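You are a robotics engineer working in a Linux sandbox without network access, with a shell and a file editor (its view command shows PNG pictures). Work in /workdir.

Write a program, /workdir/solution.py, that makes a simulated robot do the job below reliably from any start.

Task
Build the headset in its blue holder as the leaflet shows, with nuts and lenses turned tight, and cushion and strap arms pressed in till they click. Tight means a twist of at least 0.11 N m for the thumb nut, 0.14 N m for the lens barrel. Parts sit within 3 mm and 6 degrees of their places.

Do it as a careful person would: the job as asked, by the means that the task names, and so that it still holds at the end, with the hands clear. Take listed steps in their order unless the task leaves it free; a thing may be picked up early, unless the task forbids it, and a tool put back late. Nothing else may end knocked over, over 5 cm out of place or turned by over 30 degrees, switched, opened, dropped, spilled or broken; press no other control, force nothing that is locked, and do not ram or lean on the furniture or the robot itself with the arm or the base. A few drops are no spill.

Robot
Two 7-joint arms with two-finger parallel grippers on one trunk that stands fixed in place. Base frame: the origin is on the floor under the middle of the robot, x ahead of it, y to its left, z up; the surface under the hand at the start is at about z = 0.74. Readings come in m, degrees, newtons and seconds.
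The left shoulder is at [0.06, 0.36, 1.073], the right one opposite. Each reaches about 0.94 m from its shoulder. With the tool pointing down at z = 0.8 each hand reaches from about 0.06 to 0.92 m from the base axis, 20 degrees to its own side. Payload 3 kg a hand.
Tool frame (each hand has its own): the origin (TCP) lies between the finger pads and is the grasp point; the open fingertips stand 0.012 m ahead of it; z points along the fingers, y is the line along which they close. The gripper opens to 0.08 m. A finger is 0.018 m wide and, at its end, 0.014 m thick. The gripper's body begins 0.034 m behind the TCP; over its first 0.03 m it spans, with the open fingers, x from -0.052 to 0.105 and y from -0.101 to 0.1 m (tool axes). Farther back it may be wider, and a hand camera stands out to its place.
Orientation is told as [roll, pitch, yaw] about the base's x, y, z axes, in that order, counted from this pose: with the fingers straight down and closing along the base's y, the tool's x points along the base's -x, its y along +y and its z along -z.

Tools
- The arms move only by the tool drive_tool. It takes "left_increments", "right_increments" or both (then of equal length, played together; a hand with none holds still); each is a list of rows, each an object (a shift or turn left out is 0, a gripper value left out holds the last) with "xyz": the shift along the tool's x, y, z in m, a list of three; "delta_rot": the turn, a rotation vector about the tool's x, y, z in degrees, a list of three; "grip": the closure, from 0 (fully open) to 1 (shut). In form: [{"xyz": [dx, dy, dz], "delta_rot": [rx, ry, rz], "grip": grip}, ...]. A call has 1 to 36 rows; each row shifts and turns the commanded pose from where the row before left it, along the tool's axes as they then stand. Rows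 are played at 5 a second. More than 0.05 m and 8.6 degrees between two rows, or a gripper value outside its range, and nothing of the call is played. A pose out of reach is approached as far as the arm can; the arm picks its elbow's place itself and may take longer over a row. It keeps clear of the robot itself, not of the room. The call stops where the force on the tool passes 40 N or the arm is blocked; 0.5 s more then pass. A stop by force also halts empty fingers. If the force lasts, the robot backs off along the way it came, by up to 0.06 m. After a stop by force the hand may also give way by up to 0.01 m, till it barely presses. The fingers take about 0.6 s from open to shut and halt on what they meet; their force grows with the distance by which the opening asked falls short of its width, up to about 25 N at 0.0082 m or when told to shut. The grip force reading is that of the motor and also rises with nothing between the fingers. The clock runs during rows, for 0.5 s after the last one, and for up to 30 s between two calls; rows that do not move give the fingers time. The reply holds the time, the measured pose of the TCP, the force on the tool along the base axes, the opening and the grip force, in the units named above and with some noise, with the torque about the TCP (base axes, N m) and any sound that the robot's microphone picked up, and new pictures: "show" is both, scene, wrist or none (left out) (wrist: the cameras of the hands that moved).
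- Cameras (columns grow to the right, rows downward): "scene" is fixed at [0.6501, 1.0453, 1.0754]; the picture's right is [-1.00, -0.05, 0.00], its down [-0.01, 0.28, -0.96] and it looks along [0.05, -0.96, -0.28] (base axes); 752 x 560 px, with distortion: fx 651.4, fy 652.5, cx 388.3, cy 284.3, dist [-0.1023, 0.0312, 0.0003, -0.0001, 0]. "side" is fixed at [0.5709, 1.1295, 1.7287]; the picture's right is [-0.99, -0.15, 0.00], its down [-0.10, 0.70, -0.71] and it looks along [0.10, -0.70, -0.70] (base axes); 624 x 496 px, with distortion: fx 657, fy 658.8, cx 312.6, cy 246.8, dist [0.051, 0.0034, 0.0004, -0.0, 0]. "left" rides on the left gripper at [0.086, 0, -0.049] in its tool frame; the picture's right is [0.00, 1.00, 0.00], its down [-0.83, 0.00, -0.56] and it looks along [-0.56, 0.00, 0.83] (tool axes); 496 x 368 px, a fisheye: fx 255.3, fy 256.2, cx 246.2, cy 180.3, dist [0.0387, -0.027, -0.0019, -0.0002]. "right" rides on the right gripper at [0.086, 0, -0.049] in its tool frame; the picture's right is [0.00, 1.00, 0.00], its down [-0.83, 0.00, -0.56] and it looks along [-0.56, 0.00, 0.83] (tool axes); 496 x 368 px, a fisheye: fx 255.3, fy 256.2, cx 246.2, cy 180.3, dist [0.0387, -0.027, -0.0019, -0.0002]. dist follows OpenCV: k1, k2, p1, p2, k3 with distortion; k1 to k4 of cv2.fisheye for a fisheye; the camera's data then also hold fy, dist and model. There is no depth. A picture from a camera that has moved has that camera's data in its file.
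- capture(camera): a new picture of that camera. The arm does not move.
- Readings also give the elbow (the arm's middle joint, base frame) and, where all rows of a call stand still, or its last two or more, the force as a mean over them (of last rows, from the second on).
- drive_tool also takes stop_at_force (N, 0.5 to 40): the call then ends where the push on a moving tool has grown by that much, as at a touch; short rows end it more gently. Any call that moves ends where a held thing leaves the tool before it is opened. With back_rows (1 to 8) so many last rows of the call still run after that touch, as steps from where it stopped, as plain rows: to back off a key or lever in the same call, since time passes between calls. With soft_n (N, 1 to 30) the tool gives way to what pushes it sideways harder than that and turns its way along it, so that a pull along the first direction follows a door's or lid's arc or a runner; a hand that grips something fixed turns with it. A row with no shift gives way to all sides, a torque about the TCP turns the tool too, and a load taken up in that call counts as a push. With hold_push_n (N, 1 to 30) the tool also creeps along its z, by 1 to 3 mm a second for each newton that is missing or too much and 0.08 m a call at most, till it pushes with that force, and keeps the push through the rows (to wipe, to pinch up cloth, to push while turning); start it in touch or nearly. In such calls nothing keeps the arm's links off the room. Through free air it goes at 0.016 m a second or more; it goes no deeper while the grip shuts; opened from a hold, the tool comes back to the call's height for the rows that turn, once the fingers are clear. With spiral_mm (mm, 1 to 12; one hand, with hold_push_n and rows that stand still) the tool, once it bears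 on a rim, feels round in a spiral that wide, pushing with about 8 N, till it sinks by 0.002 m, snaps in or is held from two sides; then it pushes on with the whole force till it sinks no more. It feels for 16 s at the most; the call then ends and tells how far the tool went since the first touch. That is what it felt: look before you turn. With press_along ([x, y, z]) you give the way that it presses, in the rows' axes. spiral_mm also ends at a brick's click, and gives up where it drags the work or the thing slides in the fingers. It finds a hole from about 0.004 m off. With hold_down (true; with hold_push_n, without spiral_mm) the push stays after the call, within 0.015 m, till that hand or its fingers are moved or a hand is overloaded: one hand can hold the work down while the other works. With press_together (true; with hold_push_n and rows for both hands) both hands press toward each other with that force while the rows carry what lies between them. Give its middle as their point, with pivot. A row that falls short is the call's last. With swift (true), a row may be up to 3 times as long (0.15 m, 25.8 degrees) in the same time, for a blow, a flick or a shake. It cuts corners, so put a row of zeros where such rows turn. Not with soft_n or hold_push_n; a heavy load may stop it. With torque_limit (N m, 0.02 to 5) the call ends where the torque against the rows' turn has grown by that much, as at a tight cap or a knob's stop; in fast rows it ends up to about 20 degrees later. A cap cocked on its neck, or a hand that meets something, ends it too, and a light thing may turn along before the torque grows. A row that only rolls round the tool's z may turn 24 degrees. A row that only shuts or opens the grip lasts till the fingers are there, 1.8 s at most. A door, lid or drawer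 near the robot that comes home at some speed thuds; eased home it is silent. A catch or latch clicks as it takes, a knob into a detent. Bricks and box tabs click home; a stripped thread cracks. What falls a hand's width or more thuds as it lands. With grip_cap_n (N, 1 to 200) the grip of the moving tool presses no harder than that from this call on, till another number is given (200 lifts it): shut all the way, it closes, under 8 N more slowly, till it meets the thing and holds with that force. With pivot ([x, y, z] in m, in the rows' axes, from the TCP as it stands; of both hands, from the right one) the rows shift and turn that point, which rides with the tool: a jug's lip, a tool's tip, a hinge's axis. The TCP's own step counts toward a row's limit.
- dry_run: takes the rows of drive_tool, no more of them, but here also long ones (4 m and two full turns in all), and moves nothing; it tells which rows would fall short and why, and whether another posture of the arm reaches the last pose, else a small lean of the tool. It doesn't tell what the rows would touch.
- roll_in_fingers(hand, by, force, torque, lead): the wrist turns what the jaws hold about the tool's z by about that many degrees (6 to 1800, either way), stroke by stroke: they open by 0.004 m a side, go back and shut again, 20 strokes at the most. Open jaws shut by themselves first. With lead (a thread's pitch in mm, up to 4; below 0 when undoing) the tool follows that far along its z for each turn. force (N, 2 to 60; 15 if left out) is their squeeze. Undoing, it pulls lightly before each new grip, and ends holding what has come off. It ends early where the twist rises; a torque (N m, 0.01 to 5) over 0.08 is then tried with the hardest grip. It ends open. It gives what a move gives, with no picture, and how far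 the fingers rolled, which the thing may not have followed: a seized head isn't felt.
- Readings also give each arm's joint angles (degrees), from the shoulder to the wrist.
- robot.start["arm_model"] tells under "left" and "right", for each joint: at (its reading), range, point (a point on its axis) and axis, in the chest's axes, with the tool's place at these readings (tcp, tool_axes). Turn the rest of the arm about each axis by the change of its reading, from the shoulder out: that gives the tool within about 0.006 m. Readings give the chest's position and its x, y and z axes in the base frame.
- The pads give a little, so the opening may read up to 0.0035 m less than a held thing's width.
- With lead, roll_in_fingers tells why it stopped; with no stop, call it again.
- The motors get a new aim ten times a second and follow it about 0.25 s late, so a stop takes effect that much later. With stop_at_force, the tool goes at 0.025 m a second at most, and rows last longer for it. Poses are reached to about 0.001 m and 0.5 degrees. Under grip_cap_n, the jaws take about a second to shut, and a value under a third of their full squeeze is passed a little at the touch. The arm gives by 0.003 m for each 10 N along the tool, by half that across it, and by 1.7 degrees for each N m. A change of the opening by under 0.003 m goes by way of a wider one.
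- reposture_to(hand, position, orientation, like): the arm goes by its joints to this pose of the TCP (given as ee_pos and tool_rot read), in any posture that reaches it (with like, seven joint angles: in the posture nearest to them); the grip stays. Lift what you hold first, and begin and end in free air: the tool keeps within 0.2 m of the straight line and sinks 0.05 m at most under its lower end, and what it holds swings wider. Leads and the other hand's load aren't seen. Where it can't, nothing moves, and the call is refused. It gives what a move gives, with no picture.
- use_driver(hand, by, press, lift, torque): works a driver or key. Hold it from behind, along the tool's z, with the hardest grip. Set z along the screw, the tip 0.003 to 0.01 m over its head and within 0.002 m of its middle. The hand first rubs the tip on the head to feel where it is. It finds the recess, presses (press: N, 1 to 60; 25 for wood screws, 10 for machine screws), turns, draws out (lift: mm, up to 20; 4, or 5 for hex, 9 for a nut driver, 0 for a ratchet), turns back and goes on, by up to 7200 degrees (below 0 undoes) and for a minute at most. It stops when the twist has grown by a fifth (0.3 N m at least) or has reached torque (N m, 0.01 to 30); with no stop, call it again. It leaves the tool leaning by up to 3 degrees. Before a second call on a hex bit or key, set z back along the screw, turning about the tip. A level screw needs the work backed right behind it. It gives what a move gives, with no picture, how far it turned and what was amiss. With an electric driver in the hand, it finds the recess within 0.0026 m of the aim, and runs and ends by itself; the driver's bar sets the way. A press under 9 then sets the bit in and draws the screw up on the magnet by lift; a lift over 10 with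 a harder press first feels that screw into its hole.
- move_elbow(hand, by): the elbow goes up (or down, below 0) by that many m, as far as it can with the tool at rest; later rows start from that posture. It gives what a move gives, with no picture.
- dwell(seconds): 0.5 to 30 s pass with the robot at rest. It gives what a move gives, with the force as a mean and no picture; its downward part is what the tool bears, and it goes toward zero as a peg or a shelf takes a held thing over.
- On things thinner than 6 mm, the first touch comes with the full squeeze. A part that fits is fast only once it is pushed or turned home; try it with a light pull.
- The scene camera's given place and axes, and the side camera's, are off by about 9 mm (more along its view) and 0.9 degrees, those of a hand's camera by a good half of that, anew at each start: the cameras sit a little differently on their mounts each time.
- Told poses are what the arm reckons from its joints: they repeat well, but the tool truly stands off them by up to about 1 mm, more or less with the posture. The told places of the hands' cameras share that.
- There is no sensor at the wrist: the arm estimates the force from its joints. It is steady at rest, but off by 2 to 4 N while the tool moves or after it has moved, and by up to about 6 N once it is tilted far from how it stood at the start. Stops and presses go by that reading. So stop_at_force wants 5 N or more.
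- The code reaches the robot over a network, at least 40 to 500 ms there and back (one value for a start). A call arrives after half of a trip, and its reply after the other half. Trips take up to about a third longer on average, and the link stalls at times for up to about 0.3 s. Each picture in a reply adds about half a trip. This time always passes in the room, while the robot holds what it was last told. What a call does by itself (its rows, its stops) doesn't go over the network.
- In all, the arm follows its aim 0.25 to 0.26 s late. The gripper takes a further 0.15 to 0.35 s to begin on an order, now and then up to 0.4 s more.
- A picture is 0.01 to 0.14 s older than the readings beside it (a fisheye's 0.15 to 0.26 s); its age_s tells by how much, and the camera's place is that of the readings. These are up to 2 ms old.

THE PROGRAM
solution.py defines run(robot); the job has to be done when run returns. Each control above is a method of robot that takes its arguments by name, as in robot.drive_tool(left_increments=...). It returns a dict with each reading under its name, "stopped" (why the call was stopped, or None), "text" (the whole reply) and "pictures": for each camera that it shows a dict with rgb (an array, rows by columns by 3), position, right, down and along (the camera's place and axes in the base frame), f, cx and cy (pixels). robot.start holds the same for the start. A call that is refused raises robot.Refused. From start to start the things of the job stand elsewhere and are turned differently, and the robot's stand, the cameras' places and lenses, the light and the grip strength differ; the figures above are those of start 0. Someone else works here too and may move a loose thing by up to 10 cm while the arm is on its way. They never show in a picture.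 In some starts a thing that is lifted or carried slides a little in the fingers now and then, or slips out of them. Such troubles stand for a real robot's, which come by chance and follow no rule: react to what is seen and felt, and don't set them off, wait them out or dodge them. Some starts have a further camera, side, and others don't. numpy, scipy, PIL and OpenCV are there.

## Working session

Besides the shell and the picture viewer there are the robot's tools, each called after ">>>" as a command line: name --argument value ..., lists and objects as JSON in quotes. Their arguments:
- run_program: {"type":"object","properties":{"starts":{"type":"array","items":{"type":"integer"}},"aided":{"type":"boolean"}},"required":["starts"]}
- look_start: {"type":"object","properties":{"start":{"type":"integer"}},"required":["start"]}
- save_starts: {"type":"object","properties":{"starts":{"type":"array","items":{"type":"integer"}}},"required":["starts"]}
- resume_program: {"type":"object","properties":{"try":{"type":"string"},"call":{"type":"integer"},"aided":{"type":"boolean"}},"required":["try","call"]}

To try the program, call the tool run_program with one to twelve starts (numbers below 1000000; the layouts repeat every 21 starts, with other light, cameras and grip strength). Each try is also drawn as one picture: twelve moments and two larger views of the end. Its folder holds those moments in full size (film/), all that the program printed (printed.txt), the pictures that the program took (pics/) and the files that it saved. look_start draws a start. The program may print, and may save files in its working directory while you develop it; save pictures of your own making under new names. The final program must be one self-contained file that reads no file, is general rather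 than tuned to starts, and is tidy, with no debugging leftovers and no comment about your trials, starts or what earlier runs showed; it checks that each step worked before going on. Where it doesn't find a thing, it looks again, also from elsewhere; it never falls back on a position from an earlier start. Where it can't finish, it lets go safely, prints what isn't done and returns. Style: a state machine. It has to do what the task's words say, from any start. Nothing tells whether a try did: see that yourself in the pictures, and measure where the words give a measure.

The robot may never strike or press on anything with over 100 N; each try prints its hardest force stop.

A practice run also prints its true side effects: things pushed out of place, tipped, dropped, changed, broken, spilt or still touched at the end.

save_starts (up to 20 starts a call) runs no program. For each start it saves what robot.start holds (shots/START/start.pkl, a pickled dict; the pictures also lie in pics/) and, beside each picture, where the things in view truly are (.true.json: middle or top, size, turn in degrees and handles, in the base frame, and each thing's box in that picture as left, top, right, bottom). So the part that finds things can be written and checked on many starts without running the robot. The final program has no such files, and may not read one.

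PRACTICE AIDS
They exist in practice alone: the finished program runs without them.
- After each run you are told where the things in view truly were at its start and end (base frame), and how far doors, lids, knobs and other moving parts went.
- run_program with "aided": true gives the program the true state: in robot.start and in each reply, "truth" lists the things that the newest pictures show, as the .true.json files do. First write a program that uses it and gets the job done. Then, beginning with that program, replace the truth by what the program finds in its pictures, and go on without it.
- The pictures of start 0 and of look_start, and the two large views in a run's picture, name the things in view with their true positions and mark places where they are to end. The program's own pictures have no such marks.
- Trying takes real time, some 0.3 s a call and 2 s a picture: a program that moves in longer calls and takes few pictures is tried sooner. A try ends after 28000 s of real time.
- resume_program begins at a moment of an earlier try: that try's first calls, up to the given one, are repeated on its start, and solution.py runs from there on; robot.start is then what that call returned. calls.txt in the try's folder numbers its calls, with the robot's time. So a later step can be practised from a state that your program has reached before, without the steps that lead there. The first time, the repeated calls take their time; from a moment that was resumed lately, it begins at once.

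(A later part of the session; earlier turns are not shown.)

```bash
cd /workdir; ls; ls src dev; wc -l src/*; cat src/00_head.py src/10_geometry.py src/20_shape.py
```

```text
dev
pics
runs
shots
solution.py
src
start0
v
dev:
__pycache__
build.sh
ck.py
col.pkl
common.py
dimfit.py
dv.py
fv.py
harness.py
layouts.pkl
lg.sh
meas.py
mo.py
montage.py
p1.py
plantest.py
show.py
siftcal.py
sol.py
sub.py
t1.py
t10.py
t11.py
t12.py
t13.py
t14.py
t15.py
t16.py
t17.py
t18.py
t19.py
t2.py
t20.py
t3.py
t4.py
t5.py
t6.py
t7.py
t8.py
t9.py
try.sh

src:
00_head.py
10_geometry.py
20_shape.py
30_models.py
35_parts.py
40_vision.py
50_arm.py
60_planning.py
70_job.py
   11 src/00_head.py
   88 src/10_geometry.py
  138 src/20_shape.py
  199 src/30_models.py
  105 src/35_parts.py
  281 src/40_vision.py
  164 src/50_arm.py
  178 src/60_planning.py
  343 src/70_job.py
 1507 total
import collections
import functools
import itertools
import math

import cv2
import numpy as np
from scipy import ndimage, optimize, special
from scipy.spatial.transform import Rotation
from scipy.stats import qmc

# ---------------------------------------------------------------- geometry

def placed(x=0.0, y=0.0, z=0.0, yaw=0.0):
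    """An upright pose."""
    c, s = math.cos(math.radians(yaw)), math.sin(math.radians(yaw))
    return np.array([[c, -s, 0, x], [s, c, 0, y], [0, 0, 1, z], [0, 0, 0, 1.0]])


def frame(axes, origin):
    pose = np.eye(4)
    pose[:3, :3], pose[:3, 3] = axes, origin
    return pose


def turn(vector):
    """The rotation matrix of a rotation vector in degrees."""
    return cv2.Rodrigues(np.radians(np.asarray(vector, float)))[0]


def turn_of(axes):
    return Rotation.from_matrix(axes[:3, :3]).as_rotvec(degrees=True)


def motion(six):
    """A pose from a shift and a rotation vector."""
    return frame(turn(six[3:]), six[:3])


def six_of(pose):
    return np.r_[pose[:3, 3], turn_of(pose)]


def inverse(pose):
    return frame(pose[:3, :3].T, -pose[:3, :3].T @ pose[:3, 3])


def apply(pose, points):
    return np.asarray(points, float) @ pose[:3, :3].T + pose[:3, 3]


def shifted(pose, shift):
    return frame(pose[:3, :3], pose[:3, 3] + shift)


def raised(pose, height):
    return shifted(pose, [0, 0, height])


def yaw_of(pose):
    return math.degrees(math.atan2(pose[1, 0] - pose[0, 1], pose[0, 0] + pose[1, 1]))


def tilt_of(pose):
    return math.degrees(math.acos(min(1.0, max(-1.0, pose[2, 2]))))


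def wrap(angle, period=360.0):
    return (angle + period / 2) % period - period / 2


def unit(vector):
    return vector / np.maximum(np.linalg.norm(vector, axis=-1, keepdims=True), 1e-9)


def distance(a, b):
    return float(np.linalg.norm(a[:3, 3] - b[:3, 3]))


def rectangle(u, v, length, width):
    return np.array([[1, -1], [1, 1], [-1, 1], [-1, -1]]) * [length / 2, width / 2] + [u, v]


def circle(u, v, radius, sides=24):
    angles = np.arange(sides) * 2 * np.pi / sides
    return np.c_[u + radius * np.cos(angles), v + radius * np.sin(angles)]


def mirrored(half):
    """A closed outline from its right half, given from front to back."""
    half = np.array(half, float)
    return np.r_[half, half[::-1] * [-1, 1]]


def inset(outline, by):
    along = unit(np.roll(outline, -1, 0) - outline)
    inward = np.c_[-along[:, 1], along[:, 0]]
    both = inward + np.roll(inward, 1, 0)
    return outline + by * both / np.sum(both * inward, 1, keepdims=True)
# ---------------------------------------------------------------- models of things

UP, NOWHERE = (0, 0, 1), (0, 0, 0)


class Shape:
    """A rigid thing in its own frame: upright prisms, and the edges a camera sees of them.

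    An edge's sign is 1 where the thing's side of it is the brighter, -1 where it is the
    darker and 0 where that depends on the light.
    """

    BORDER = 40.0

    def __init__(self, spacing, period=360, cell=0.5):
        """spacing lies between edge samples; after a turn by the period (0: any) it is the same."""
        self.spacing, self.period, self.cell = spacing, period, cell
        self.samples, self.prisms, self.swatches = [], [], {}
        self.lines = 0

    def line(self, a, b, sign=0, weight=1.0, seen=NOWHERE, unseen=NOWHERE, bulge=0.0):
        """A straight edge that counts while one face looks toward the camera and another away.

        With a bulge it is the right-hand outline of a rod of that radius.
        """
        a, b = np.array(a, float), np.array(b, float)
        length = np.linalg.norm(b - a)
        margin = 1.0 if length > 9 else 0.0
        count = max(1, round((length - 2 * margin) / self.spacing)) if weight else 0
        for s in margin + (np.arange(count) + 0.5) / max(count, 1) * (length - 2 * margin):
            self.samples.append([*(a + (b - a) * s / length), *((b - a) / length), sign, weight,
                                 *seen, *unseen, bulge, self.lines])
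        self.lines += 1

    def mark(self, outline, z, sign=0, weight=1.0):
        """A level outline, with the thing on the left of its way."""
        for a, b in zip(outline, np.roll(outline, -1, 0)):
            self.line([*a, z], [*b, z], sign, weight, UP)

    def walls(self, outline, low, high, sign=0, top=1.0, crease=0.5, sides=0.5, foot=0.5):
        """The edges of upright walls, weighted by kind; a crease is a top edge over a wall in view."""
        ends = np.roll(outline, -1, 0)
        along = unit(ends - outline)
        outward = np.c_[along[:, 1], -along[:, 0], np.zeros(len(along))]
        for a, b, before, face in zip(outline, ends, np.roll(outward, 1, 0), outward):
            self.line([*a, high], [*b, high], sign, top, UP, face)
            self.line([*a, high], [*b, high], 1, crease, UP, -face)
            self.line([*a, low], [*b, low], sign if sign < 0 else 0, foot, face)
            self.line([*a, low], [*a, high], sign if sign < 0 else 0, sides, before, face)
            self.line([*a, high], [*a, low], sign if sign < 0 else 0, sides, face, before)

    def prism(self, outline, low, high, holes=(), **edges):
        """A solid with the edges of its outer walls."""
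        self.bulk(outline, low, high, holes)
        self.walls(outline, low, high, **edges)

    def bulk(self, outline, low, high, holes=()):
        """A solid that hides and obstructs."""
        self.prisms.append((low, high, outline, holes))

    def swatch(self, colour, points, z):
        """Places where the thing shows a known colour."""
        self.swatches.setdefault(colour, []).extend((u, v, z) for u, v in points)

    def finish(self):
        table = np.array(self.samples)
        self.points, self.tangents = table[:, :3], table[:, 3:6]
        self.signs, self.weights = table[:, 6], table[:, 7]
        self.faces = table[:, 8:14].reshape(-1, 2, 3)
        self.bulges = table[:, 14:15]
        self.ids = table[:, 15].astype(int)
        corners = np.concatenate([outline for _, _, outline, _ in self.prisms])
        self.height = max(high for _, high, _, _ in self.prisms)
        self.radius = float(np.linalg.norm(corners, axis=1).max())
        self.origin = corners.min(0) - self.BORDER
        bottom = min(low for low, _, _, _ in self.prisms)
        self.box = np.array([[*corners.min(0), bottom], [*corners.max(0), self.height]]) + [[-self.BORDER], [self.BORDER]]
        size = np.ceil((corners.max(0) + self.BORDER - self.origin) / self.cell).astype(int)
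        layers = {}
        for low, high, outline, holes in self.prisms:
            mask = np.zeros(4 * size[::-1], np.uint8)
            for ring, value in [(outline, 255)] + [(hole, 0) for hole in holes]:
                cells = np.round((ring - self.origin) / self.cell * 4 - 0.5).astype(np.int32)
                cv2.fillPoly(mask, [cells], value)
            mask = cv2.resize(mask, tuple(size), interpolation=cv2.INTER_AREA) > 160
            layers[low, high] = layers.get((low, high), False) | mask
        self.layers = []
        for (low, high), mask in layers.items():
            outside, inside = ndimage.distance_transform_edt(~mask), ndimage.distance_transform_edt(mask)
            field = np.where(mask, 0.5 - inside, outside - 0.5) * self.cell
            self.layers.append((low, high, field.astype(np.float32).T))
        return self

    def clearance(self, points):
        """How far points in the thing's frame are from it; negative inside, BORDER at most."""
        size = self.layers[0][2].shape
        cells = np.floor((points[..., :2] - self.origin) / self.cell).astype(int)
        i, j = np.clip(cells[..., 0], 0, size[0] - 1), np.clip(cells[..., 1], 0, size[1] - 1)
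        least = np.full(points.shape[:-1], self.BORDER)
        for low, high, field in self.layers:
            across = field[i, j]
            over = np.maximum(points[..., 2] - high, low - points[..., 2])
            gap = np.hypot(np.maximum(across, 0), np.maximum(over, 0))
            least = np.minimum(least, gap + np.minimum(np.maximum(across, over), 0))
        return least

    def hides(self, points, eye):
        """Which points, in the thing's frame, it hides from the eye."""
        way = unit(eye - points)
        hidden = np.zeros(len(points), bool)
        nearest = np.clip(-np.sum(points * way, 1), 0, None)
        near = np.linalg.norm(points + way * nearest[:, None], axis=1) < self.radius + self.height
        index = np.flatnonzero(near)
        reach = np.linalg.norm(eye - points[index], axis=1)
        gone = np.full(len(index), 1.0)
        for _ in range(40):
            if not len(index):
                break
            gap = self.clearance(points[index] + way[index] * gone[:, None])
            hidden[index[gap < -0.3]] = True
            gone = gone + np.maximum(gap, 1.0)
            going = (gap >= -0.3) & (gone < reach)
            index, gone, reach = index[going], gone[going], reach[going]
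        return hidden


def grid(u, v, length, width, columns, rows):
    us = np.linspace(-length / 2, length / 2, columns) if columns > 1 else [0]
    vs = np.linspace(-width / 2, width / 2, rows) if rows > 1 else [0]
    return [(u + a, v + b) for a in us for b in vs]


def around(outline, count):
    """Points spread evenly along a closed outline."""
    ring = np.r_[outline, outline[:1]]
    run = np.r_[0, np.cumsum(np.linalg.norm(np.diff(ring, axis=0), axis=1))]
    at = (np.arange(count) + 0.5) / count * run[-1]
    return np.c_[np.interp(at, run, ring[:, 0]), np.interp(at, run, ring[:, 1])]
```

```bash
cd /workdir; cat src/30_models.py src/35_parts.py
```

```text
# The headset's frame: x runs along it, y from the nose to the brow, z up from the bench.
STUD = 73.0
EYE = (32.0, 7.0)
PLATE = 6.0
POCKET = (47.0, -33.5)
BAY = 39.0
SOCKET = 99.0
BROW = [(62.4 + 29.6 * math.sin(a), -18.4 - 29.6 * math.cos(a)) for a in np.radians(np.arange(0, 91, 22.5))]
BROW += [(u, -v) for u, v in BROW[::-1]]
VISOR = mirrored([(5, -28), (12, -32), (20, -44), (28, -48)] + BROW)
BARE = dict(crease=0, sides=0, foot=0)


def holder_shape():
    shape = Shape(4.0)
    plate = rectangle(0, 0, 235.4, 135.4)
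    shape.prism(plate, 0, 6, top=0.6, **BARE)
    shape.bulk(VISOR, 6, 21, [inset(VISOR, 3)])
    shape.mark(VISOR, 21, 1)
    shape.mark(inset(VISOR, 3)[::-1], 21, 1, 0.6)
    shape.bulk(VISOR, 6, 11)
    for side in (-1, 1):
        for u, v in (50, -54.6), (50, 54.6), (98.6, 0):
            shape.prism(circle(side * u, v, 6.1, 12), 6, 15.5, sign=-1, crease=0)
        shape.prism(rectangle(side * STUD, 5, 9.6, 41.6), 11, 15, sign=1, top=0.4, crease=0.4, sides=0, foot=0)
        shape.prism(circle(side * STUD, 0, 2.5, 12), 15, 55, top=0, crease=0, sides=0.4, foot=0)
        shape.bulk(circle(side * STUD, 0, 2.5, 12), 15, 60)
        shape.mark(circle(side * POCKET[0], POCKET[1], 5, 12), 11.2, -1, 2.0)
        shape.bulk(rectangle(side * POCKET[0], POCKET[1], 21.2, 21.2), 11, 16.5,
                   [rectangle(side * POCKET[0], POCKET[1], 17, 17)])
    shape.swatch('blue', around(inset(plate, 4), 28), 6)
    shape.swatch('blue', [(0, -40), (0, -46), (0, -52), (-8, -46), (8, -46)], 6)
    shape.swatch('white', grid(0, 10, 110, 30, 5, 2), 11)
    return shape.finish()


def camera_shape():
    shape = Shape(1.5, 90)
    shape.prism(rectangle(0, 0, 15.4, 15.4), 0, 15.5, sides=1.0, foot=0.6)
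    shape.mark(rectangle(0, 0, 9.2, 9.2), 16.2, -1)
    shape.swatch('orange', around(rectangle(0, 0, 12.5, 12.5), 8), 15.5)
    shape.swatch('bench', circle(0, 0, 24, 8), 0)
    return shape.finish()


def board_shape():
    shape = Shape(3.0)
    shape.prism(rectangle(0, 0, 160, 56), 0, 2, crease=0, sides=0, foot=1.0)
    shape.prism(rectangle(0, 0, 16, 32), 2, 12.5, top=0.3, **BARE)
    for u, length, width in (-BAY, 49, 37), (BAY, 41, 41):
        bay = rectangle(u, 0, length, width)
        shape.prism(inset(bay, -2), 2, 5.5, [bay], sign=-1, top=0.4, crease=0, sides=0, foot=0.4)
        shape.walls(bay[::-1], 2, 5.5, sign=-1, top=0.4, crease=0, sides=0, foot=0.4)
    for side in (-1, 1):
        shape.mark(circle(side * STUD, -PLATE, 5.1, 12), 2, 1, 2.0)
    shape.swatch('green', grid(-BAY, 0, 36, 22, 4, 3) + grid(BAY, 0, 26, 26, 3, 3) + grid(0, 15, 146, 0, 2, 1), 2)
    shape.swatch('bench', around(rectangle(0, 0, 172, 68), 16), 0)
    return shape.finish()


def battery_shape():
    shape = Shape(2.5, 180)
    shape.prism(rectangle(0, 0, 47, 35), 0, 9.4)
    for side in (-1, 1):
        shape.line((side * 17, -17, 9.4), (side * 17, 17, 9.4))
        shape.swatch('brass', grid(side * 20.3, 0, 0, 26, 1, 4), 9.4)
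    shape.swatch('label', grid(0, 0, 26, 26, 2, 3), 9.4)
    return shape.finish()


def fan_shape():
    shape = Shape(2.5, 90)
    shape.prism(rectangle(0, 0, 39.5, 39.5), 0, 9, sign=-1, crease=0, foot=1.0, sides=1.0)
    shape.mark(circle(0, 0, 7.7, 12), 9, 1, 0.7)
    shape.swatch('dark', grid(0, 0, 32, 32, 4, 4), 9)
    shape.swatch('bench', around(rectangle(0, 0, 60, 60), 12), 0)
    return shape.finish()


def carrier_shape():
    shape = Shape(3.0)
    shape.prism(rectangle(0, 0, 160, 55.6), 11, 14, crease=0.7, sides=0, foot=0.3)
    for side in (-1, 1):
        shape.bulk(rectangle(side * STUD, 0, 14, 44), 0, 11)
        bay = rectangle(side * EYE[0], EYE[1] - PLATE, 44.8, 44.8)
        shape.prism(inset(bay, -2.5), 14, 17.5, [bay], sign=-1, top=0, crease=0, sides=0, foot=0.3)
        shape.walls(bay[::-1], 14, 17.5, sign=-1, top=0, crease=0, sides=0, foot=0.6)
        shape.mark(circle(side * STUD, -PLATE, 3.5, 12), 14, -1, 2.0)
        shape.swatch('grey', grid(side * EYE[0], 0, 30, 30, 3, 3) + grid(side * 69, 12, 10, 18, 2, 2), 14)
    shape.swatch('bench', around(rectangle(0, 0, 184, 80), 16), 0)
    return shape.finish()


def screen_shape():
    shape = Shape(2.5, 90)
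    shape.prism(rectangle(0, 0, 44, 44), 0, 9, top=0.4, crease=0.4)
    shape.mark(rectangle(0, 0, 40.5, 40.5), 9, -1)
    shape.swatch('navy', grid(0, 0, 32, 32, 4, 4), 9)
    shape.swatch('bench', around(rectangle(0, 0, 64, 64), 8), 0)
    return shape.finish()


def housing_shape():
    shape = Shape(3.5)
    eyes = [circle(side * EYE[0], EYE[1], 21.3) for side in (-1, 1)]
    shape.prism(VISOR, 0, 34, [inset(VISOR, 3)], sign=1, sides=0.3, foot=0.3)
    shape.mark(inset(VISOR, 3)[::-1], 34, 1)
    shape.bulk(VISOR, 23, 26, eyes)
    for side, eye in zip((-1, 1), eyes):
        shape.prism(circle(side * EYE[0], EYE[1], 24.4), 26, 31.3, [eye], top=0.3, crease=0.3, sides=0, foot=0)
        shape.mark(eye[::-1], 31.3, 0, 0.4)
        shape.mark(circle(side * STUD, 0, 3.5, 8), 26.2, -1, 2.0)
        slot = rectangle(side * SOCKET, 0, 9, 19)
        shape.prism(rectangle(side * 99.3, 0, 14.8, 25.3), 12, 32, [slot], sign=1, sides=0, foot=0)
        shape.mark(slot[::-1], 32, 1)
        shape.swatch('dark', [(side * u, v) for u, v in ((0, 36), (20, 37), (45, 36), (66, 28), (74, 14), (74, -16),
                                                         (62, -32), (40, -32), (4, -16))], 30)
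    shape.swatch('white', around(inset(VISOR, 1.5), 20), 34)
    return shape.finish()


def nut_shape():
    shape = Shape(1.5, 0)
    shape.prism(circle(0, 0, 7.9), 7, 17.2, sides=1.0, foot=0.3)
    shape.prism(circle(0, 0, 6.1), 0, 7, top=0, crease=0, sides=0.3, foot=0.3)
    shape.mark(circle(0, 0, 2.8, 12), 17.2, -1, 2.0)
    shape.swatch('brass', circle(0, 0, 5.3, 8), 17.2)
    shape.swatch('bench', circle(0, 0, 22, 8), 0)
    return shape.finish()


def lens_shape():
    shape = Shape(2.5, 0)
    shape.prism(circle(0, 0, 24.8, 48), 8.5, 21, [circle(0, 0, 20)], sign=-1, crease=0.3, sides=1.0, foot=1.0)
    shape.bulk(circle(0, 0, 19.3), 0, 17)
    shape.mark(circle(0, 0, 19.2, 36), 19, 1, 0.3)
    shape.swatch('teal', np.r_[circle(0, 0, 13, 8), circle(0, 0, 6, 4)], 19)
    shape.swatch('dark', circle(0, 0, 22, 8), 21)
    shape.swatch('bench', circle(0, 0, 42, 8), 0)
    return shape.finish()


def cushion_shape():
    shape = Shape(3.5)
    rim = mirrored([(28, -48), (44, -48)] + BROW + [(44, 48), (28, 48), (14, 48)])
    across = np.abs(inset(rim, 6)[:, 0]) / 86
    height = 28.3 - 2.4 * across + 22.4 * across ** 2
    outer, inner = np.c_[inset(rim, 4.4), height], np.c_[inset(rim, 8.3), height - 2.2]
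    for a, b in itertools.pairwise(range(len(rim))):
        along = unit(rim[b] - rim[a])
        face = np.array([along[1], -along[0], 0])
        shape.line(outer[a], outer[b], bulge=3.7)
        shape.line(inner[b], inner[a], bulge=6.0)
        shape.line([*rim[a], 5.4], [*rim[b], 5.4], -1, 0.7, face)
        shape.line([*inset(rim, 5.7)[b], 0.5], [*inset(rim, 5.7)[a], 0.5], -1, 0.7, -face)
        top = 4 * round(min(height[a], height[b]) / 4)
        for near, far, low in (0.6, 5, 0), (2.5, 12, top - 5):
            shape.bulk(np.r_[inset(rim, near)[[a, b]], inset(rim, far)[[b, a]]], low, top)
    middle = np.c_[inset(rim, 7), height + 3]
    for level in 33, 41, 50:
        shape.swatch('foam', middle[np.abs(middle[:, 2] - level) < 4.5, :2], level)
    shape.swatch('bench', grid(0, 0, 80, 0, 5, 1) + grid(0, -41, 24, 0, 5, 1), 0)
    return shape.finish()


def strap_shape():
    shape = Shape(2.5)
    shape.prism(rectangle(10.4, 0, 96.8, 24.2), 0, 10.8, sign=1)
    shape.prism(np.array([(-38, 9), (-55.4, 9), (-59.5, 6.8), (-59.5, -6.8), (-55.4, -9), (-38, -9)]),
                1.7, 9.6, sign=-1, crease=0, foot=0.7)
    shape.mark(rectangle(49.9, 0, 3.9, 17.9), 10.9, -1)
    shape.swatch('white', grid(-25, 0, 18, 14, 3, 2) + grid(30, 0, 22, 14, 3, 2), 10.8)
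    shape.swatch('dark', grid(-49, 0, 12, 10, 2, 2), 9.6)
    shape.swatch('bench', grid(0, 0, 90, 46, 4, 2), 0)
    return shape.finish()


LEAN = frame(turn([60, 0, 0]), [0, 0, 5])


def leaflet_shape():
    """The leaflet as it is seen, from the middle of its foot."""
    shape = Shape(8.0, cell=2.0)
    corners = apply(LEAN, [(-209, 0, 0), (209, 0, 0), (209, 299, 0), (-209, 299, 0)])
    for a, b in zip(corners, np.roll(corners, -1, 0)):
        shape.line(a, b, 1)
    shape.bulk(rectangle(0, 30, 400, 10), 0, 5)
    for up, us in (6, np.linspace(-200, 200, 21)), (40, (-202, -60, 202)), (80, (-202, -60, 202)):
        _, v, z = apply(LEAN, [0, up, 0])
        shape.swatch('white', [(u, v) for u in us], z)
    shape.swatch('bench', grid(0, -12, 440, 0, 16, 1) + grid(0, 15, 450, 20, 2, 3), 0)
    return shape.finish()


def stand_shape():
    """The room that the leaflet and its stand take up, in the plane of the sheet."""
    shape = Shape(100.0, cell=2.0)
    shape.prism(rectangle(0, 145, 430, 320), -120, 2)
    return shape.finish()
# ---------------------------------------------------------------- the parts and their places

DOWN = np.diag([-1.0, 1.0, -1.0])
FINGER_TIP, FINGER_HALF = 12.0, 9.0
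TILTS = (-20, -10, 0, 10, 20, 30, 40, 50)

# The tool's pose in a part's frame, the width between the pads, what speaks against the grasp,
# and whether it is firm enough to fit the part with or only serves to move it.
Grasp = collections.namedtuple('Grasp', 'pose width tilt cost firm')


def pinches(spots, yaws, width, floors, tilts=TILTS, best_tilt=15, cost=0.0, firm=True):
    """Grasps across a part at each spot, closing direction, fingertip height and lean of the tool."""
    grasps = []
    for (u, v), yaw, floor, tilt in itertools.product(spots, yaws, floors, tilts):
        c, s = math.cos(math.radians(tilt)), math.sin(math.radians(tilt))
        tool = frame(turn([0, tilt, 0]) @ DOWN, [3 * s, 0, floor + FINGER_TIP * c + FINGER_HALF * abs(s)])
        extra = abs(tilt - best_tilt) / 30 + 0.15 * (floor - floors[0])
        grasps.append(Grasp(placed(u, v, 0, yaw) @ tool, width, tilt, cost + extra, firm))
    return grasps


def skewed(yaws, width, floor):
    """Grasps across a flat part that close at a slant to its sides, for when nothing else has room."""
    grasps = []
    for skew in -30, -15, 15, 30:
        slant = math.radians(abs(skew))
        grasps += pinches([(0, 0)], [yaw + skew for yaw in yaws], (width + 2 * FINGER_HALF * math.sin(slant)) / math.cos(slant),
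                          (floor,), (0, 20, 40, 50), cost=4 + abs(skew) / 5, firm=False)
    return grasps


class Kind:
    """What parts of one sort share. hover is how far over its seat such a part is lined up."""

    def __init__(self, name, shape, grasps, hover, fastening=None, torque=None):
        self.name, self.shape, self.grasps = name, shape, grasps
        self.hover, self.fastening, self.torque = hover, fastening, torque


class Place:
    """A place in the headset: the kind of part it takes, and its seat on an earlier place."""

    def __init__(self, name, kind, base, seat):
        self.name, self.kind, self.base, self.seat = name, kind, base, seat
        self.filled = None

    def pose(self):
        """Where its part sits or is to sit, in the holder's frame."""
        if self.filled is not None:
            return self.filled
        return self.seat if self.base is None else self.base.pose() @ self.seat


def leaflet_places():
    """The places of the headset in the order of the leaflet."""
    middle, lengthwise, crosswise = [(0, 0)], (90, 270), (0, 180)
    square, any_way = lengthwise + crosswise, range(0, 360, 15)
    camera = Kind('camera module', camera_shape(), pinches(middle, square, 16, (6, 8, 11)), 14)
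    board = Kind('main board', board_shape(), pinches(middle, lengthwise, 16, (4.5, 6)), 49)
    battery = Kind('battery', battery_shape(),
                   pinches([(-11, 0), (11, 0)], crosswise, 36, (4.7,), cost=0.2)
                   + pinches(middle, crosswise, 36, (4.7,)) + pinches(middle, lengthwise, 48, (4.7,)), 9)
    fan = Kind('fan', fan_shape(),
               pinches([(-11, 0), (11, 0)], crosswise, 40, (4.7,), cost=0.3) + pinches(middle, square, 40, (4.7,)), 9)
    carrier = Kind('screen carrier', carrier_shape(),
                   pinches(middle, crosswise, 56, (6.5,))
                   + pinches([(-20, 0), (20, 0)], crosswise, 56, (8,), cost=2.0, firm=False)
                   + pinches(middle, lengthwise, 19, (14.8,), cost=5.0, firm=False), 47)
    screen = Kind('eye screen', screen_shape(), pinches(middle, square, 44, (4.5,)) + skewed(square, 44, 2.5), 9)
    housing = Kind('visor housing', housing_shape(),
                   pinches([(0, EYE[1])], lengthwise, 25, (21.5,), best_tilt=0)
                   + pinches([(0, 46.5)], crosswise, 3, (27.5,), best_tilt=0, cost=5.0, firm=False)
                   + pinches([(-98, 0), (98, 0)], lengthwise, 18, (27.5,), best_tilt=0, cost=6.0, firm=False), 24)
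    upright = (0, 20, 30, 40, 50)
    nut = Kind('thumb nut', nut_shape(), pinches(middle, any_way, 16, (8,), upright, 0), 17, 'screw', 0.16)
    lens = Kind('lens barrel', lens_shape(), pinches(middle, any_way, 49.5, (11.5,), upright, 0), 14, 'screw', 0.2)
    cushion = Kind('face cushion', cushion_shape(),
                   pinches([(0, 41)], crosswise, 13, (15, 20), best_tilt=0)
                   + pinches([(-85, 0), (85, 0)], lengthwise, 13, (35,), best_tilt=0, cost=2.0), 24, 'click')
    strap = Kind('strap arm', strap_shape(),
                 pinches([(20, 0), (30, 0), (40, 0)], (0,), 24.5, (2,), (40, 45, 50), best_tilt=45)
                 + pinches([(5, 0), (-12, 0), (22, 0)], crosswise, 24.5, (3, 7.5), (0, 20), 0, firm=False)
                 + pinches([(-30, 0), (37, 0), (50, 0)], crosswise, 24.5, (3, 7.5), (0, 20), 0, 1.5, False),
                 26, 'click')

    sides = (('left', -1), ('right', 1))
    places = [Place(f'{name} camera module', camera, None, placed(side * POCKET[0], POCKET[1], 12))
              for name, side in sides]
    on_board = Place('main board', board, None, placed(0, PLATE, 15))
    on_carrier = Place('screen carrier', carrier, None, placed(0, PLATE, 17))
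    on_housing = Place('visor housing', housing, None, placed(0, 0, 21))
    places += [on_board, Place('fan', fan, on_board, placed(BAY, 0, 2)),
               Place('battery', battery, on_board, placed(-BAY, 0, 2)), on_carrier]
    places += [Place(f'{name} eye screen', screen, on_carrier, placed(side * EYE[0], EYE[1] - PLATE, 14))
               for name, side in sides]
    places += [on_housing]
    places += [Place(f'{name} thumb nut', nut, None, placed(side * STUD, 0, 47.5)) for name, side in sides]
    places += [Place(f'{name} lens barrel', lens, on_housing, placed(side * EYE[0], EYE[1], 24.2))
               for name, side in sides]
    places += [Place('face cushion', cushion, on_housing, placed(0, 0, 28.6))]
    standing = frame(turn([0, -90, 0]), [-SOCKET + 5.6, 0, 70])
    places += [Place(f'{name} strap arm', strap, on_housing, placed(yaw=90 + 90 * side) @ standing)
               for name, side in sides]
    return places
```

```bash
cd /workdir; cat src/50_arm.py src/60_planning.py
```

```text
# ---------------------------------------------------------------- the arms

MOUNT = frame(np.stack([(0, 1, 0), unit(np.array([-0.8267, 0, -0.5626])), unit(np.array([-0.5626, 0, 0.8267]))], 1),
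              [86, 0, -49])
WRIST = 207.0
WIDEST = 80.0
STILL = {'xyz': [0, 0, 0]}


def swing_and_twist(pose):
    """A tool's attitude as the lean of its axis from straight down, and the turn before that lean."""
    axis = np.cross([0, 0, -1.0], pose[:3, 2])
    swing = unit(axis) * math.degrees(math.atan2(np.linalg.norm(axis), -pose[2, 2]))
    return swing, yaw_of(turn(swing).T @ pose[:3, :3] @ DOWN)


def attitude(swing, twist):
    return turn(swing) @ turn([0, 0, twist]) @ DOWN


def closure(opening):
    return float(np.clip(1 - opening / WIDEST, 0, 1))


def straight(start, end, step, turn_step=6.0):
    """Poses along the straight way between two poses, without the first."""
    spin = turn_of(start[:3, :3].T @ end[:3, :3])
    count = max(1, math.ceil(distance(start, end) / step), math.ceil(np.linalg.norm(spin) / turn_step))
    return [frame(start[:3, :3] @ turn(spin * s), start[:3, 3] * (1 - s) + end[:3, 3] * s)
            for s in np.arange(1, count + 1) / count]


class Arm:
    """One arm with its gripper and camera. Both arms share the newest readings.

    The joints stick and slip by a few tenths of a millimetre. So rows count from the aim, the
    pose that the arm is held to, which follows the readings only in part.
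    """

    def __init__(self, robot, hand, readings):
        self.robot, self.hand, self.readings = robot, hand, readings
        self.side = 1 if hand == 'left' else -1
        self.shoulder = np.array(readings['chest position']) * 1000 + [60, self.side * 360, 0]
        self.rest = frame(DOWN, [400, self.side * 470, 1010])
        self.mount = MOUNT
        self.aim = self.pose

    @property
    def pose(self):
        axes = Rotation.from_euler('xyz', self.readings[self.hand + '_tool_rot'], degrees=True).as_matrix()
        return frame(axes @ DOWN, np.array(self.readings[self.hand + '_ee_pos']) * 1000)

    @property
    def width(self):
        return self.readings[self.hand + '_width'] * 1000

    @property
    def force(self):
        return np.array(self.readings[self.hand + '_ft_force'])

    def spare_reach(self, pose):
        """How much farther the wrist could be from the shoulder."""
        way = self.shoulder - apply(pose, [0, 0, -WRIST])
        along = way @ pose[:3, 2]
        return 719 - math.hypot(along, math.sqrt(max(way @ way - along * along, 0)) - 88)

    def twist(self, pose):
        """The tool's turn about its axis, and how far that is from the middle of the wrist's range."""
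        x, y, _ = apply(pose, [0, 0, -WRIST]) - self.shoulder
        middle = math.degrees(math.atan2(y, x)) - self.side * 45
        off = wrap(swing_and_twist(pose)[1] - middle)
        return middle + off, off

    def spare_twist(self, pose):
        return 164 - abs(self.twist(pose)[1])

    def arc(self, start, end, step=35.0):
        """Poses from one pose to another that keep the wrist in its range and on a straight way."""
        swings = np.array([swing_and_twist(pose)[0] for pose in (start, end)])
        twists = np.array([self.twist(pose)[0] for pose in (start, end)])
        wrists = np.array([apply(pose, [0, 0, -WRIST]) for pose in (start, end)])
        turning = abs(twists[1] - twists[0]) + np.linalg.norm(swings[1] - swings[0])
        count = max(1, math.ceil((distance(start, end) + 1.5 * np.linalg.norm(swings[1] - swings[0])) / step),
                    math.ceil(turning / 7.5))
        poses = []
        for s in np.arange(1, count + 1) / count:
            mix = np.array([1 - s, s])
            axes = attitude(mix @ swings, mix @ twists)
            x, y, _ = mix @ wrists + WRIST * axes[:, 2]
            poses.append(frame(axes, [x, y, mix @ [start[2, 3], end[2, 3]]]))
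        return poses

    def call(self, control, **arguments):
        reply = getattr(self.robot, control)(**arguments)
        self.readings.update(reply)
        self.aim = self.pose
        return reply

    def drive(self, rows, **options):
        return self.call('drive_tool', **{self.hand + '_increments': rows}, **options)

    def follow(self, poses, grips=None, **options):
        """Goes through the poses, with new openings at some; tells why it stopped short, or None."""
        steps = [six_of(inverse(a) @ b) for a, b in itertools.pairwise([self.aim] + poses)]
        rows = [{'xyz': (step[:3] / 1000).tolist(), 'delta_rot': step[3:].tolist()} for step in steps] + [STILL]
        for index, opening in (grips or {}).items():
            rows[index]['grip'] = closure(opening)
        for first in range(0, len(rows), 36):
            reply = self.drive(rows[first:first + 36], **options)
            if reply['stopped'] or 'out of reach' in reply['text']:
                return reply['stopped'] or 'out of reach'
        error = six_of(inverse(poses[-1]) @ self.pose)
        if np.abs(error).max() < 1.3:
            self.aim = poses[-1] @ motion(0.4 * error)
        return None

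    def move(self, pose, step=15.0, **options):
        return self.follow(straight(self.aim, pose, step), **options)

    def set_opening(self, opening):
        aim = self.aim
        self.drive([{'grip': closure(opening)}, STILL])
        if distance(aim, self.pose) < 1.3:
            self.aim = aim

    def view(self, picture):
        told = Rotation.from_matrix(np.stack([picture[axis] for axis in ('right', 'down', 'along')], 1))
        return View(picture, frame(told.as_matrix() @ MOUNT[:3, :3].T, self.pose[:3, 3]), self.mount, self.width)

    def look(self):
        return self.view(self.robot.capture(camera=self.hand)['pictures'][self.hand])

    def viewpoint(self, target, yaw, tilt, gap):
        """The tool's pose that has the target in the middle of the picture, a gap from the camera."""
        axes = turn([0, 0, yaw]) @ turn([0, tilt, 0]) @ DOWN
        return frame(axes, target - axes @ apply(MOUNT, [0, 0, gap]))


def calibrate(arm, views, shape, guess):
    """Sets the camera's true mount from views of one thing on the bench; gives that thing's pose."""
    pose, doubt = guess, np.array([4, 4, 4, 0.5, 0.5, 1.5])
    wobble = np.diag(np.array([0.3, 0.3, 0.3, 0.06, 0.06, 0.06]) ** 2)
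    for sigma in doubt, doubt / 3, doubt / 3:
        seen = []
        for view in views:
            view.remount(arm.mount)
            fit = align(view, [(shape, pose)], pose, sigma)
            if fit.support > 0.45:
                weight = np.linalg.inv(np.linalg.inv(fit.information + 1e-3 * np.eye(6)) + wobble)
                seen.append((view.tool, inverse(view.camera) @ fit.change @ pose, np.linalg.cholesky(weight).T))
        if len(seen) < 3:
            return None
        level = placed(*pose[:2, 3], BENCH_Z, yaw_of(pose))

        def errors(x):
            mount, back = MOUNT @ motion(x[:6]), inverse(level @ motion(x[6:]))
            return np.concatenate([root @ six_of(back @ tool @ mount @ there) for tool, there, root in seen]
                                  + [x / [6, 6, 6, 0.7, 0.7, 0.7, 20, 20, 0.4, 0.08, 0.08, 5]])

        x = optimize.least_squares(errors, np.zeros(12), loss='soft_l1', f_scale=2.0).x
        arm.mount, pose = MOUNT @ motion(x[:6]), level @ motion(x[6:])
    for view in views:
        view.remount(arm.mount)
    return placed(*pose[:2, 3], BENCH_Z, yaw_of(pose))
# ---------------------------------------------------------------- planning

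BACK_OF_BENCH = 1050.0
LOOK_HEIGHT = 45.0
RELEASE_GAP = 5.0

# An arm with a grasp, how wide its fingers come, and what speaks against it.
Hold = collections.namedtuple('Hold', 'cost arm grasp opening')
# A hold that takes a part to a goal, which is its seat or a free spot on the way there.
Plan = collections.namedtuple('Plan', 'cost arm grasp opening goal final')


def box_points(low, high, spacing):
    """Points on the surface of a box."""
    axes = [np.linspace(a, b, max(2, math.ceil((b - a) / spacing) + 1)) for a, b in zip(low, high)]
    points = np.stack(np.meshgrid(*axes), -1).reshape(-1, 3)
    return points[np.any((points == low) | (points == high), 1)]


@functools.cache
def gripper_balls(opening):
    """The gripper and wrist as small balls in the tool's frame: their middles and radii."""
    boxes = gripper_boxes(opening)
    fingers = np.concatenate([box_points(low, high, 4.6) for low, high in boxes[:8]])
    body = np.concatenate([box_points(low, high, 12) for low, high in boxes[8:]])
    wrist = box_points(np.array([-45, -45, -200]), np.array([45, 45, -110]), 30)
    radii = np.repeat([0.0, 5.0, 15.0], [len(fingers), len(body), len(wrist)])
    return np.concatenate([fingers, body, wrist]), radii


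def solid_points(shape):
    """Points along the edges of a thing's solids."""
    points = []
    for low, high, outline, _ in shape.prisms:
        length = np.linalg.norm(np.roll(outline, -1, 0) - outline, axis=1).sum()
        ring = np.r_[outline[::max(1, len(outline) // 8)], around(outline, math.ceil(length / 6))]
        points += [np.c_[ring, np.full(len(ring), z)] for z in (low, high)]
    return np.concatenate(points)


def room(points, radii, things):
    """The least distance from balls to any of the things."""
    least = Shape.BORDER - radii.max()
    for shape, pose in things:
        local = apply(inverse(pose), points)
        near = np.all((local > shape.box[0]) & (local < shape.box[1]), 1)
        if near.any():
            least = min(least, float((shape.clearance(local[near]) - radii[near]).min()))
    return least


def gripper_room(tool, opening, things):
    """The least distance from the gripper to the things, the bench and what stands at its back."""
    points, radii = gripper_balls(round(opening))
    points = apply(tool, points)
    free = np.minimum(points[:, 2] - BENCH_Z + 0.5, BACK_OF_BENCH - points[:, 0]) - radii
    return min(float(free.min()), room(points, radii, things))


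def strain(arm, tool, rise):
    """What it costs an arm to work between a pose and some way over it; infinite if it can't."""
    reach = min(arm.spare_reach(tool), arm.spare_reach(raised(tool, rise)))
    twist = arm.spare_twist(tool)
    if reach < 2 or twist < 10 or tool[2, 2] > -0.55:
        return math.inf
    return max(0, 35 - reach) ** 2 / 300 + max(0, 30 - twist) / 10


def pick_hold(arm, kind, grasp, pose, things):
    """How an arm would take a loose part with a grasp, or None."""
    tool = pose @ grasp.pose
    cost = strain(arm, tool, LOOK_HEIGHT + 25)
    if cost < math.inf:
        for gap, extra in (14, 0.0), (9, 0.5), (5, 1.5):
            opening = min(WIDEST, grasp.width + gap)
            free = gripper_room(tool, opening, things)
            if free >= 1.8 and gripper_room(tool, opening, [(kind.shape, pose)]) >= 0.5:
                return Hold(cost + extra + max(0, 4 - free) * 0.4, arm, grasp, opening)
    return None


def drop_cost(arm, kind, grasp, goal, things, final):
    """What it costs an arm to bring a part to a goal with a grasp and let go; infinite if it can't."""
    tool = goal @ grasp.pose
    cost = strain(arm, tool, kind.hover + 25)
    if final and kind.fastening == 'screw':
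        cost = 2 * cost + abs(grasp.tilt) / 2 + max(0, 75 - arm.spare_twist(tool)) / 10
    if cost == math.inf or final and not grasp.firm:
        return math.inf
    free = min(gripper_room(tool, grasp.width + gap, things) for gap in (0, RELEASE_GAP))
    return cost + max(0, 3 - free) * 0.6 if free >= (0.7 if final else 1.8) else math.inf


def equivalents(kind, seat):
    period = kind.shape.period or 15
    return [seat @ placed(yaw=yaw) for yaw in range(0, 360, period)]


def pick_holds(arms, kind, pose, things):
    holds = (pick_hold(arm, kind, grasp, pose, things) for arm in arms for grasp in kind.grasps)
    return sorted((hold for hold in holds if hold), key=lambda hold: hold.cost + hold.grasp.cost)


def direct_plan(holds, kind, seat, things):
    """The best way from the bench straight to the seat, or None."""
    best = None
    for hold in holds:
        if best and hold.cost + hold.grasp.cost >= best.cost:
            break
        for goal in equivalents(kind, seat):
            cost = hold.cost + hold.grasp.cost + drop_cost(hold.arm, kind, hold.grasp, goal, things, True)
            if cost < (best.cost if best else math.inf):
                best = Plan(cost, hold.arm, hold.grasp, hold.opening, goal, True)
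    return best


def free_spots(kind, near, things):
    """Poses on the bench where a part could lie clear of everything, the nearest to a point first."""
    points = solid_points(kind.shape)
    radii = np.zeros(len(points))
    spots = plane_points((530, -460), (800, 600), 20, BENCH_Z).reshape(-1, 3)
    for spot in spots[np.argsort(np.linalg.norm(spots[:, :2] - near, axis=1))]:
        if room(spot[None] + [0, 0, 2], radii[:1], things) < 32:
            continue
        for yaw in range(0, 360, 30) if kind.shape.period else (0,):
            pose = placed(*spot, yaw)
            there = apply(pose, points)
            if there[:, 0].min() > BENCH_LOW[0] + 12 and room(there, radii, things) >= 24:
                yield pose


def staged_plan(arms, holds, kind, pose, seat, things, later):
    """The best first leg of a way to the seat over a free spot of the bench, or None.

    later are the things as they will be when the part's turn comes.
    """
    endings = []
    for arm, grasp in itertools.product(arms, kind.grasps):
        goals = equivalents(kind, seat) if kind.shape.period else [seat]
        cost = grasp.cost + min(drop_cost(arm, kind, grasp, goal, later, True) for goal in goals)
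        if cost < math.inf:
            endings.append((cost, arm, grasp))
    endings = sorted(endings, key=lambda ending: ending[0])[:10]
    best, workable = None, 0
    spots = free_spots(kind, (pose[:2, 3] + seat[:2, 3]) / 2 - [80, 0], things)
    for spot in itertools.islice(spots, 400 if holds and endings else 0):
        onward = math.inf
        for cost, arm, grasp in endings:
            hold = pick_hold(arm, kind, grasp, spot, later) if cost < onward else None
            onward = min(onward, cost + hold.cost) if hold else onward
        if onward == math.inf:
            continue
        for hold, goal in itertools.product(holds[:12], equivalents(kind, spot)[::1 if kind.shape.period else 4]):
            cost = onward + hold.cost + hold.grasp.cost / 2
            if cost < (best.cost if best else math.inf):
                cost += drop_cost(hold.arm, kind, hold.grasp, goal, things, False)
                if cost < (best.cost if best else math.inf):
                    best = Plan(cost, hold.arm, hold.grasp, hold.opening, goal, False)
        workable += best is not None
        if workable >= 25:
            break
    return best


def plan_move(arms, kind, pose, seat, things):
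    """How to move a loose part toward its seat, or None if no hand can."""
    holds = pick_holds(arms, kind, pose, things)
    direct = direct_plan(holds, kind, seat, things)
    if direct and direct.cost < 3.5:
        return direct
    staged = staged_plan(arms, holds, kind, pose, seat, things, things)
    return staged if staged and (not direct or staged.cost + 2 < direct.cost) else direct


def within_grasp(arms, kind, pose, things):
    """Whether some hand can take a part without strain."""
    holds = (pick_hold(arm, kind, grasp, pose, things) for grasp in kind.grasps for arm in arms)
    return any(hold and hold.cost < 3 for hold in holds)
```

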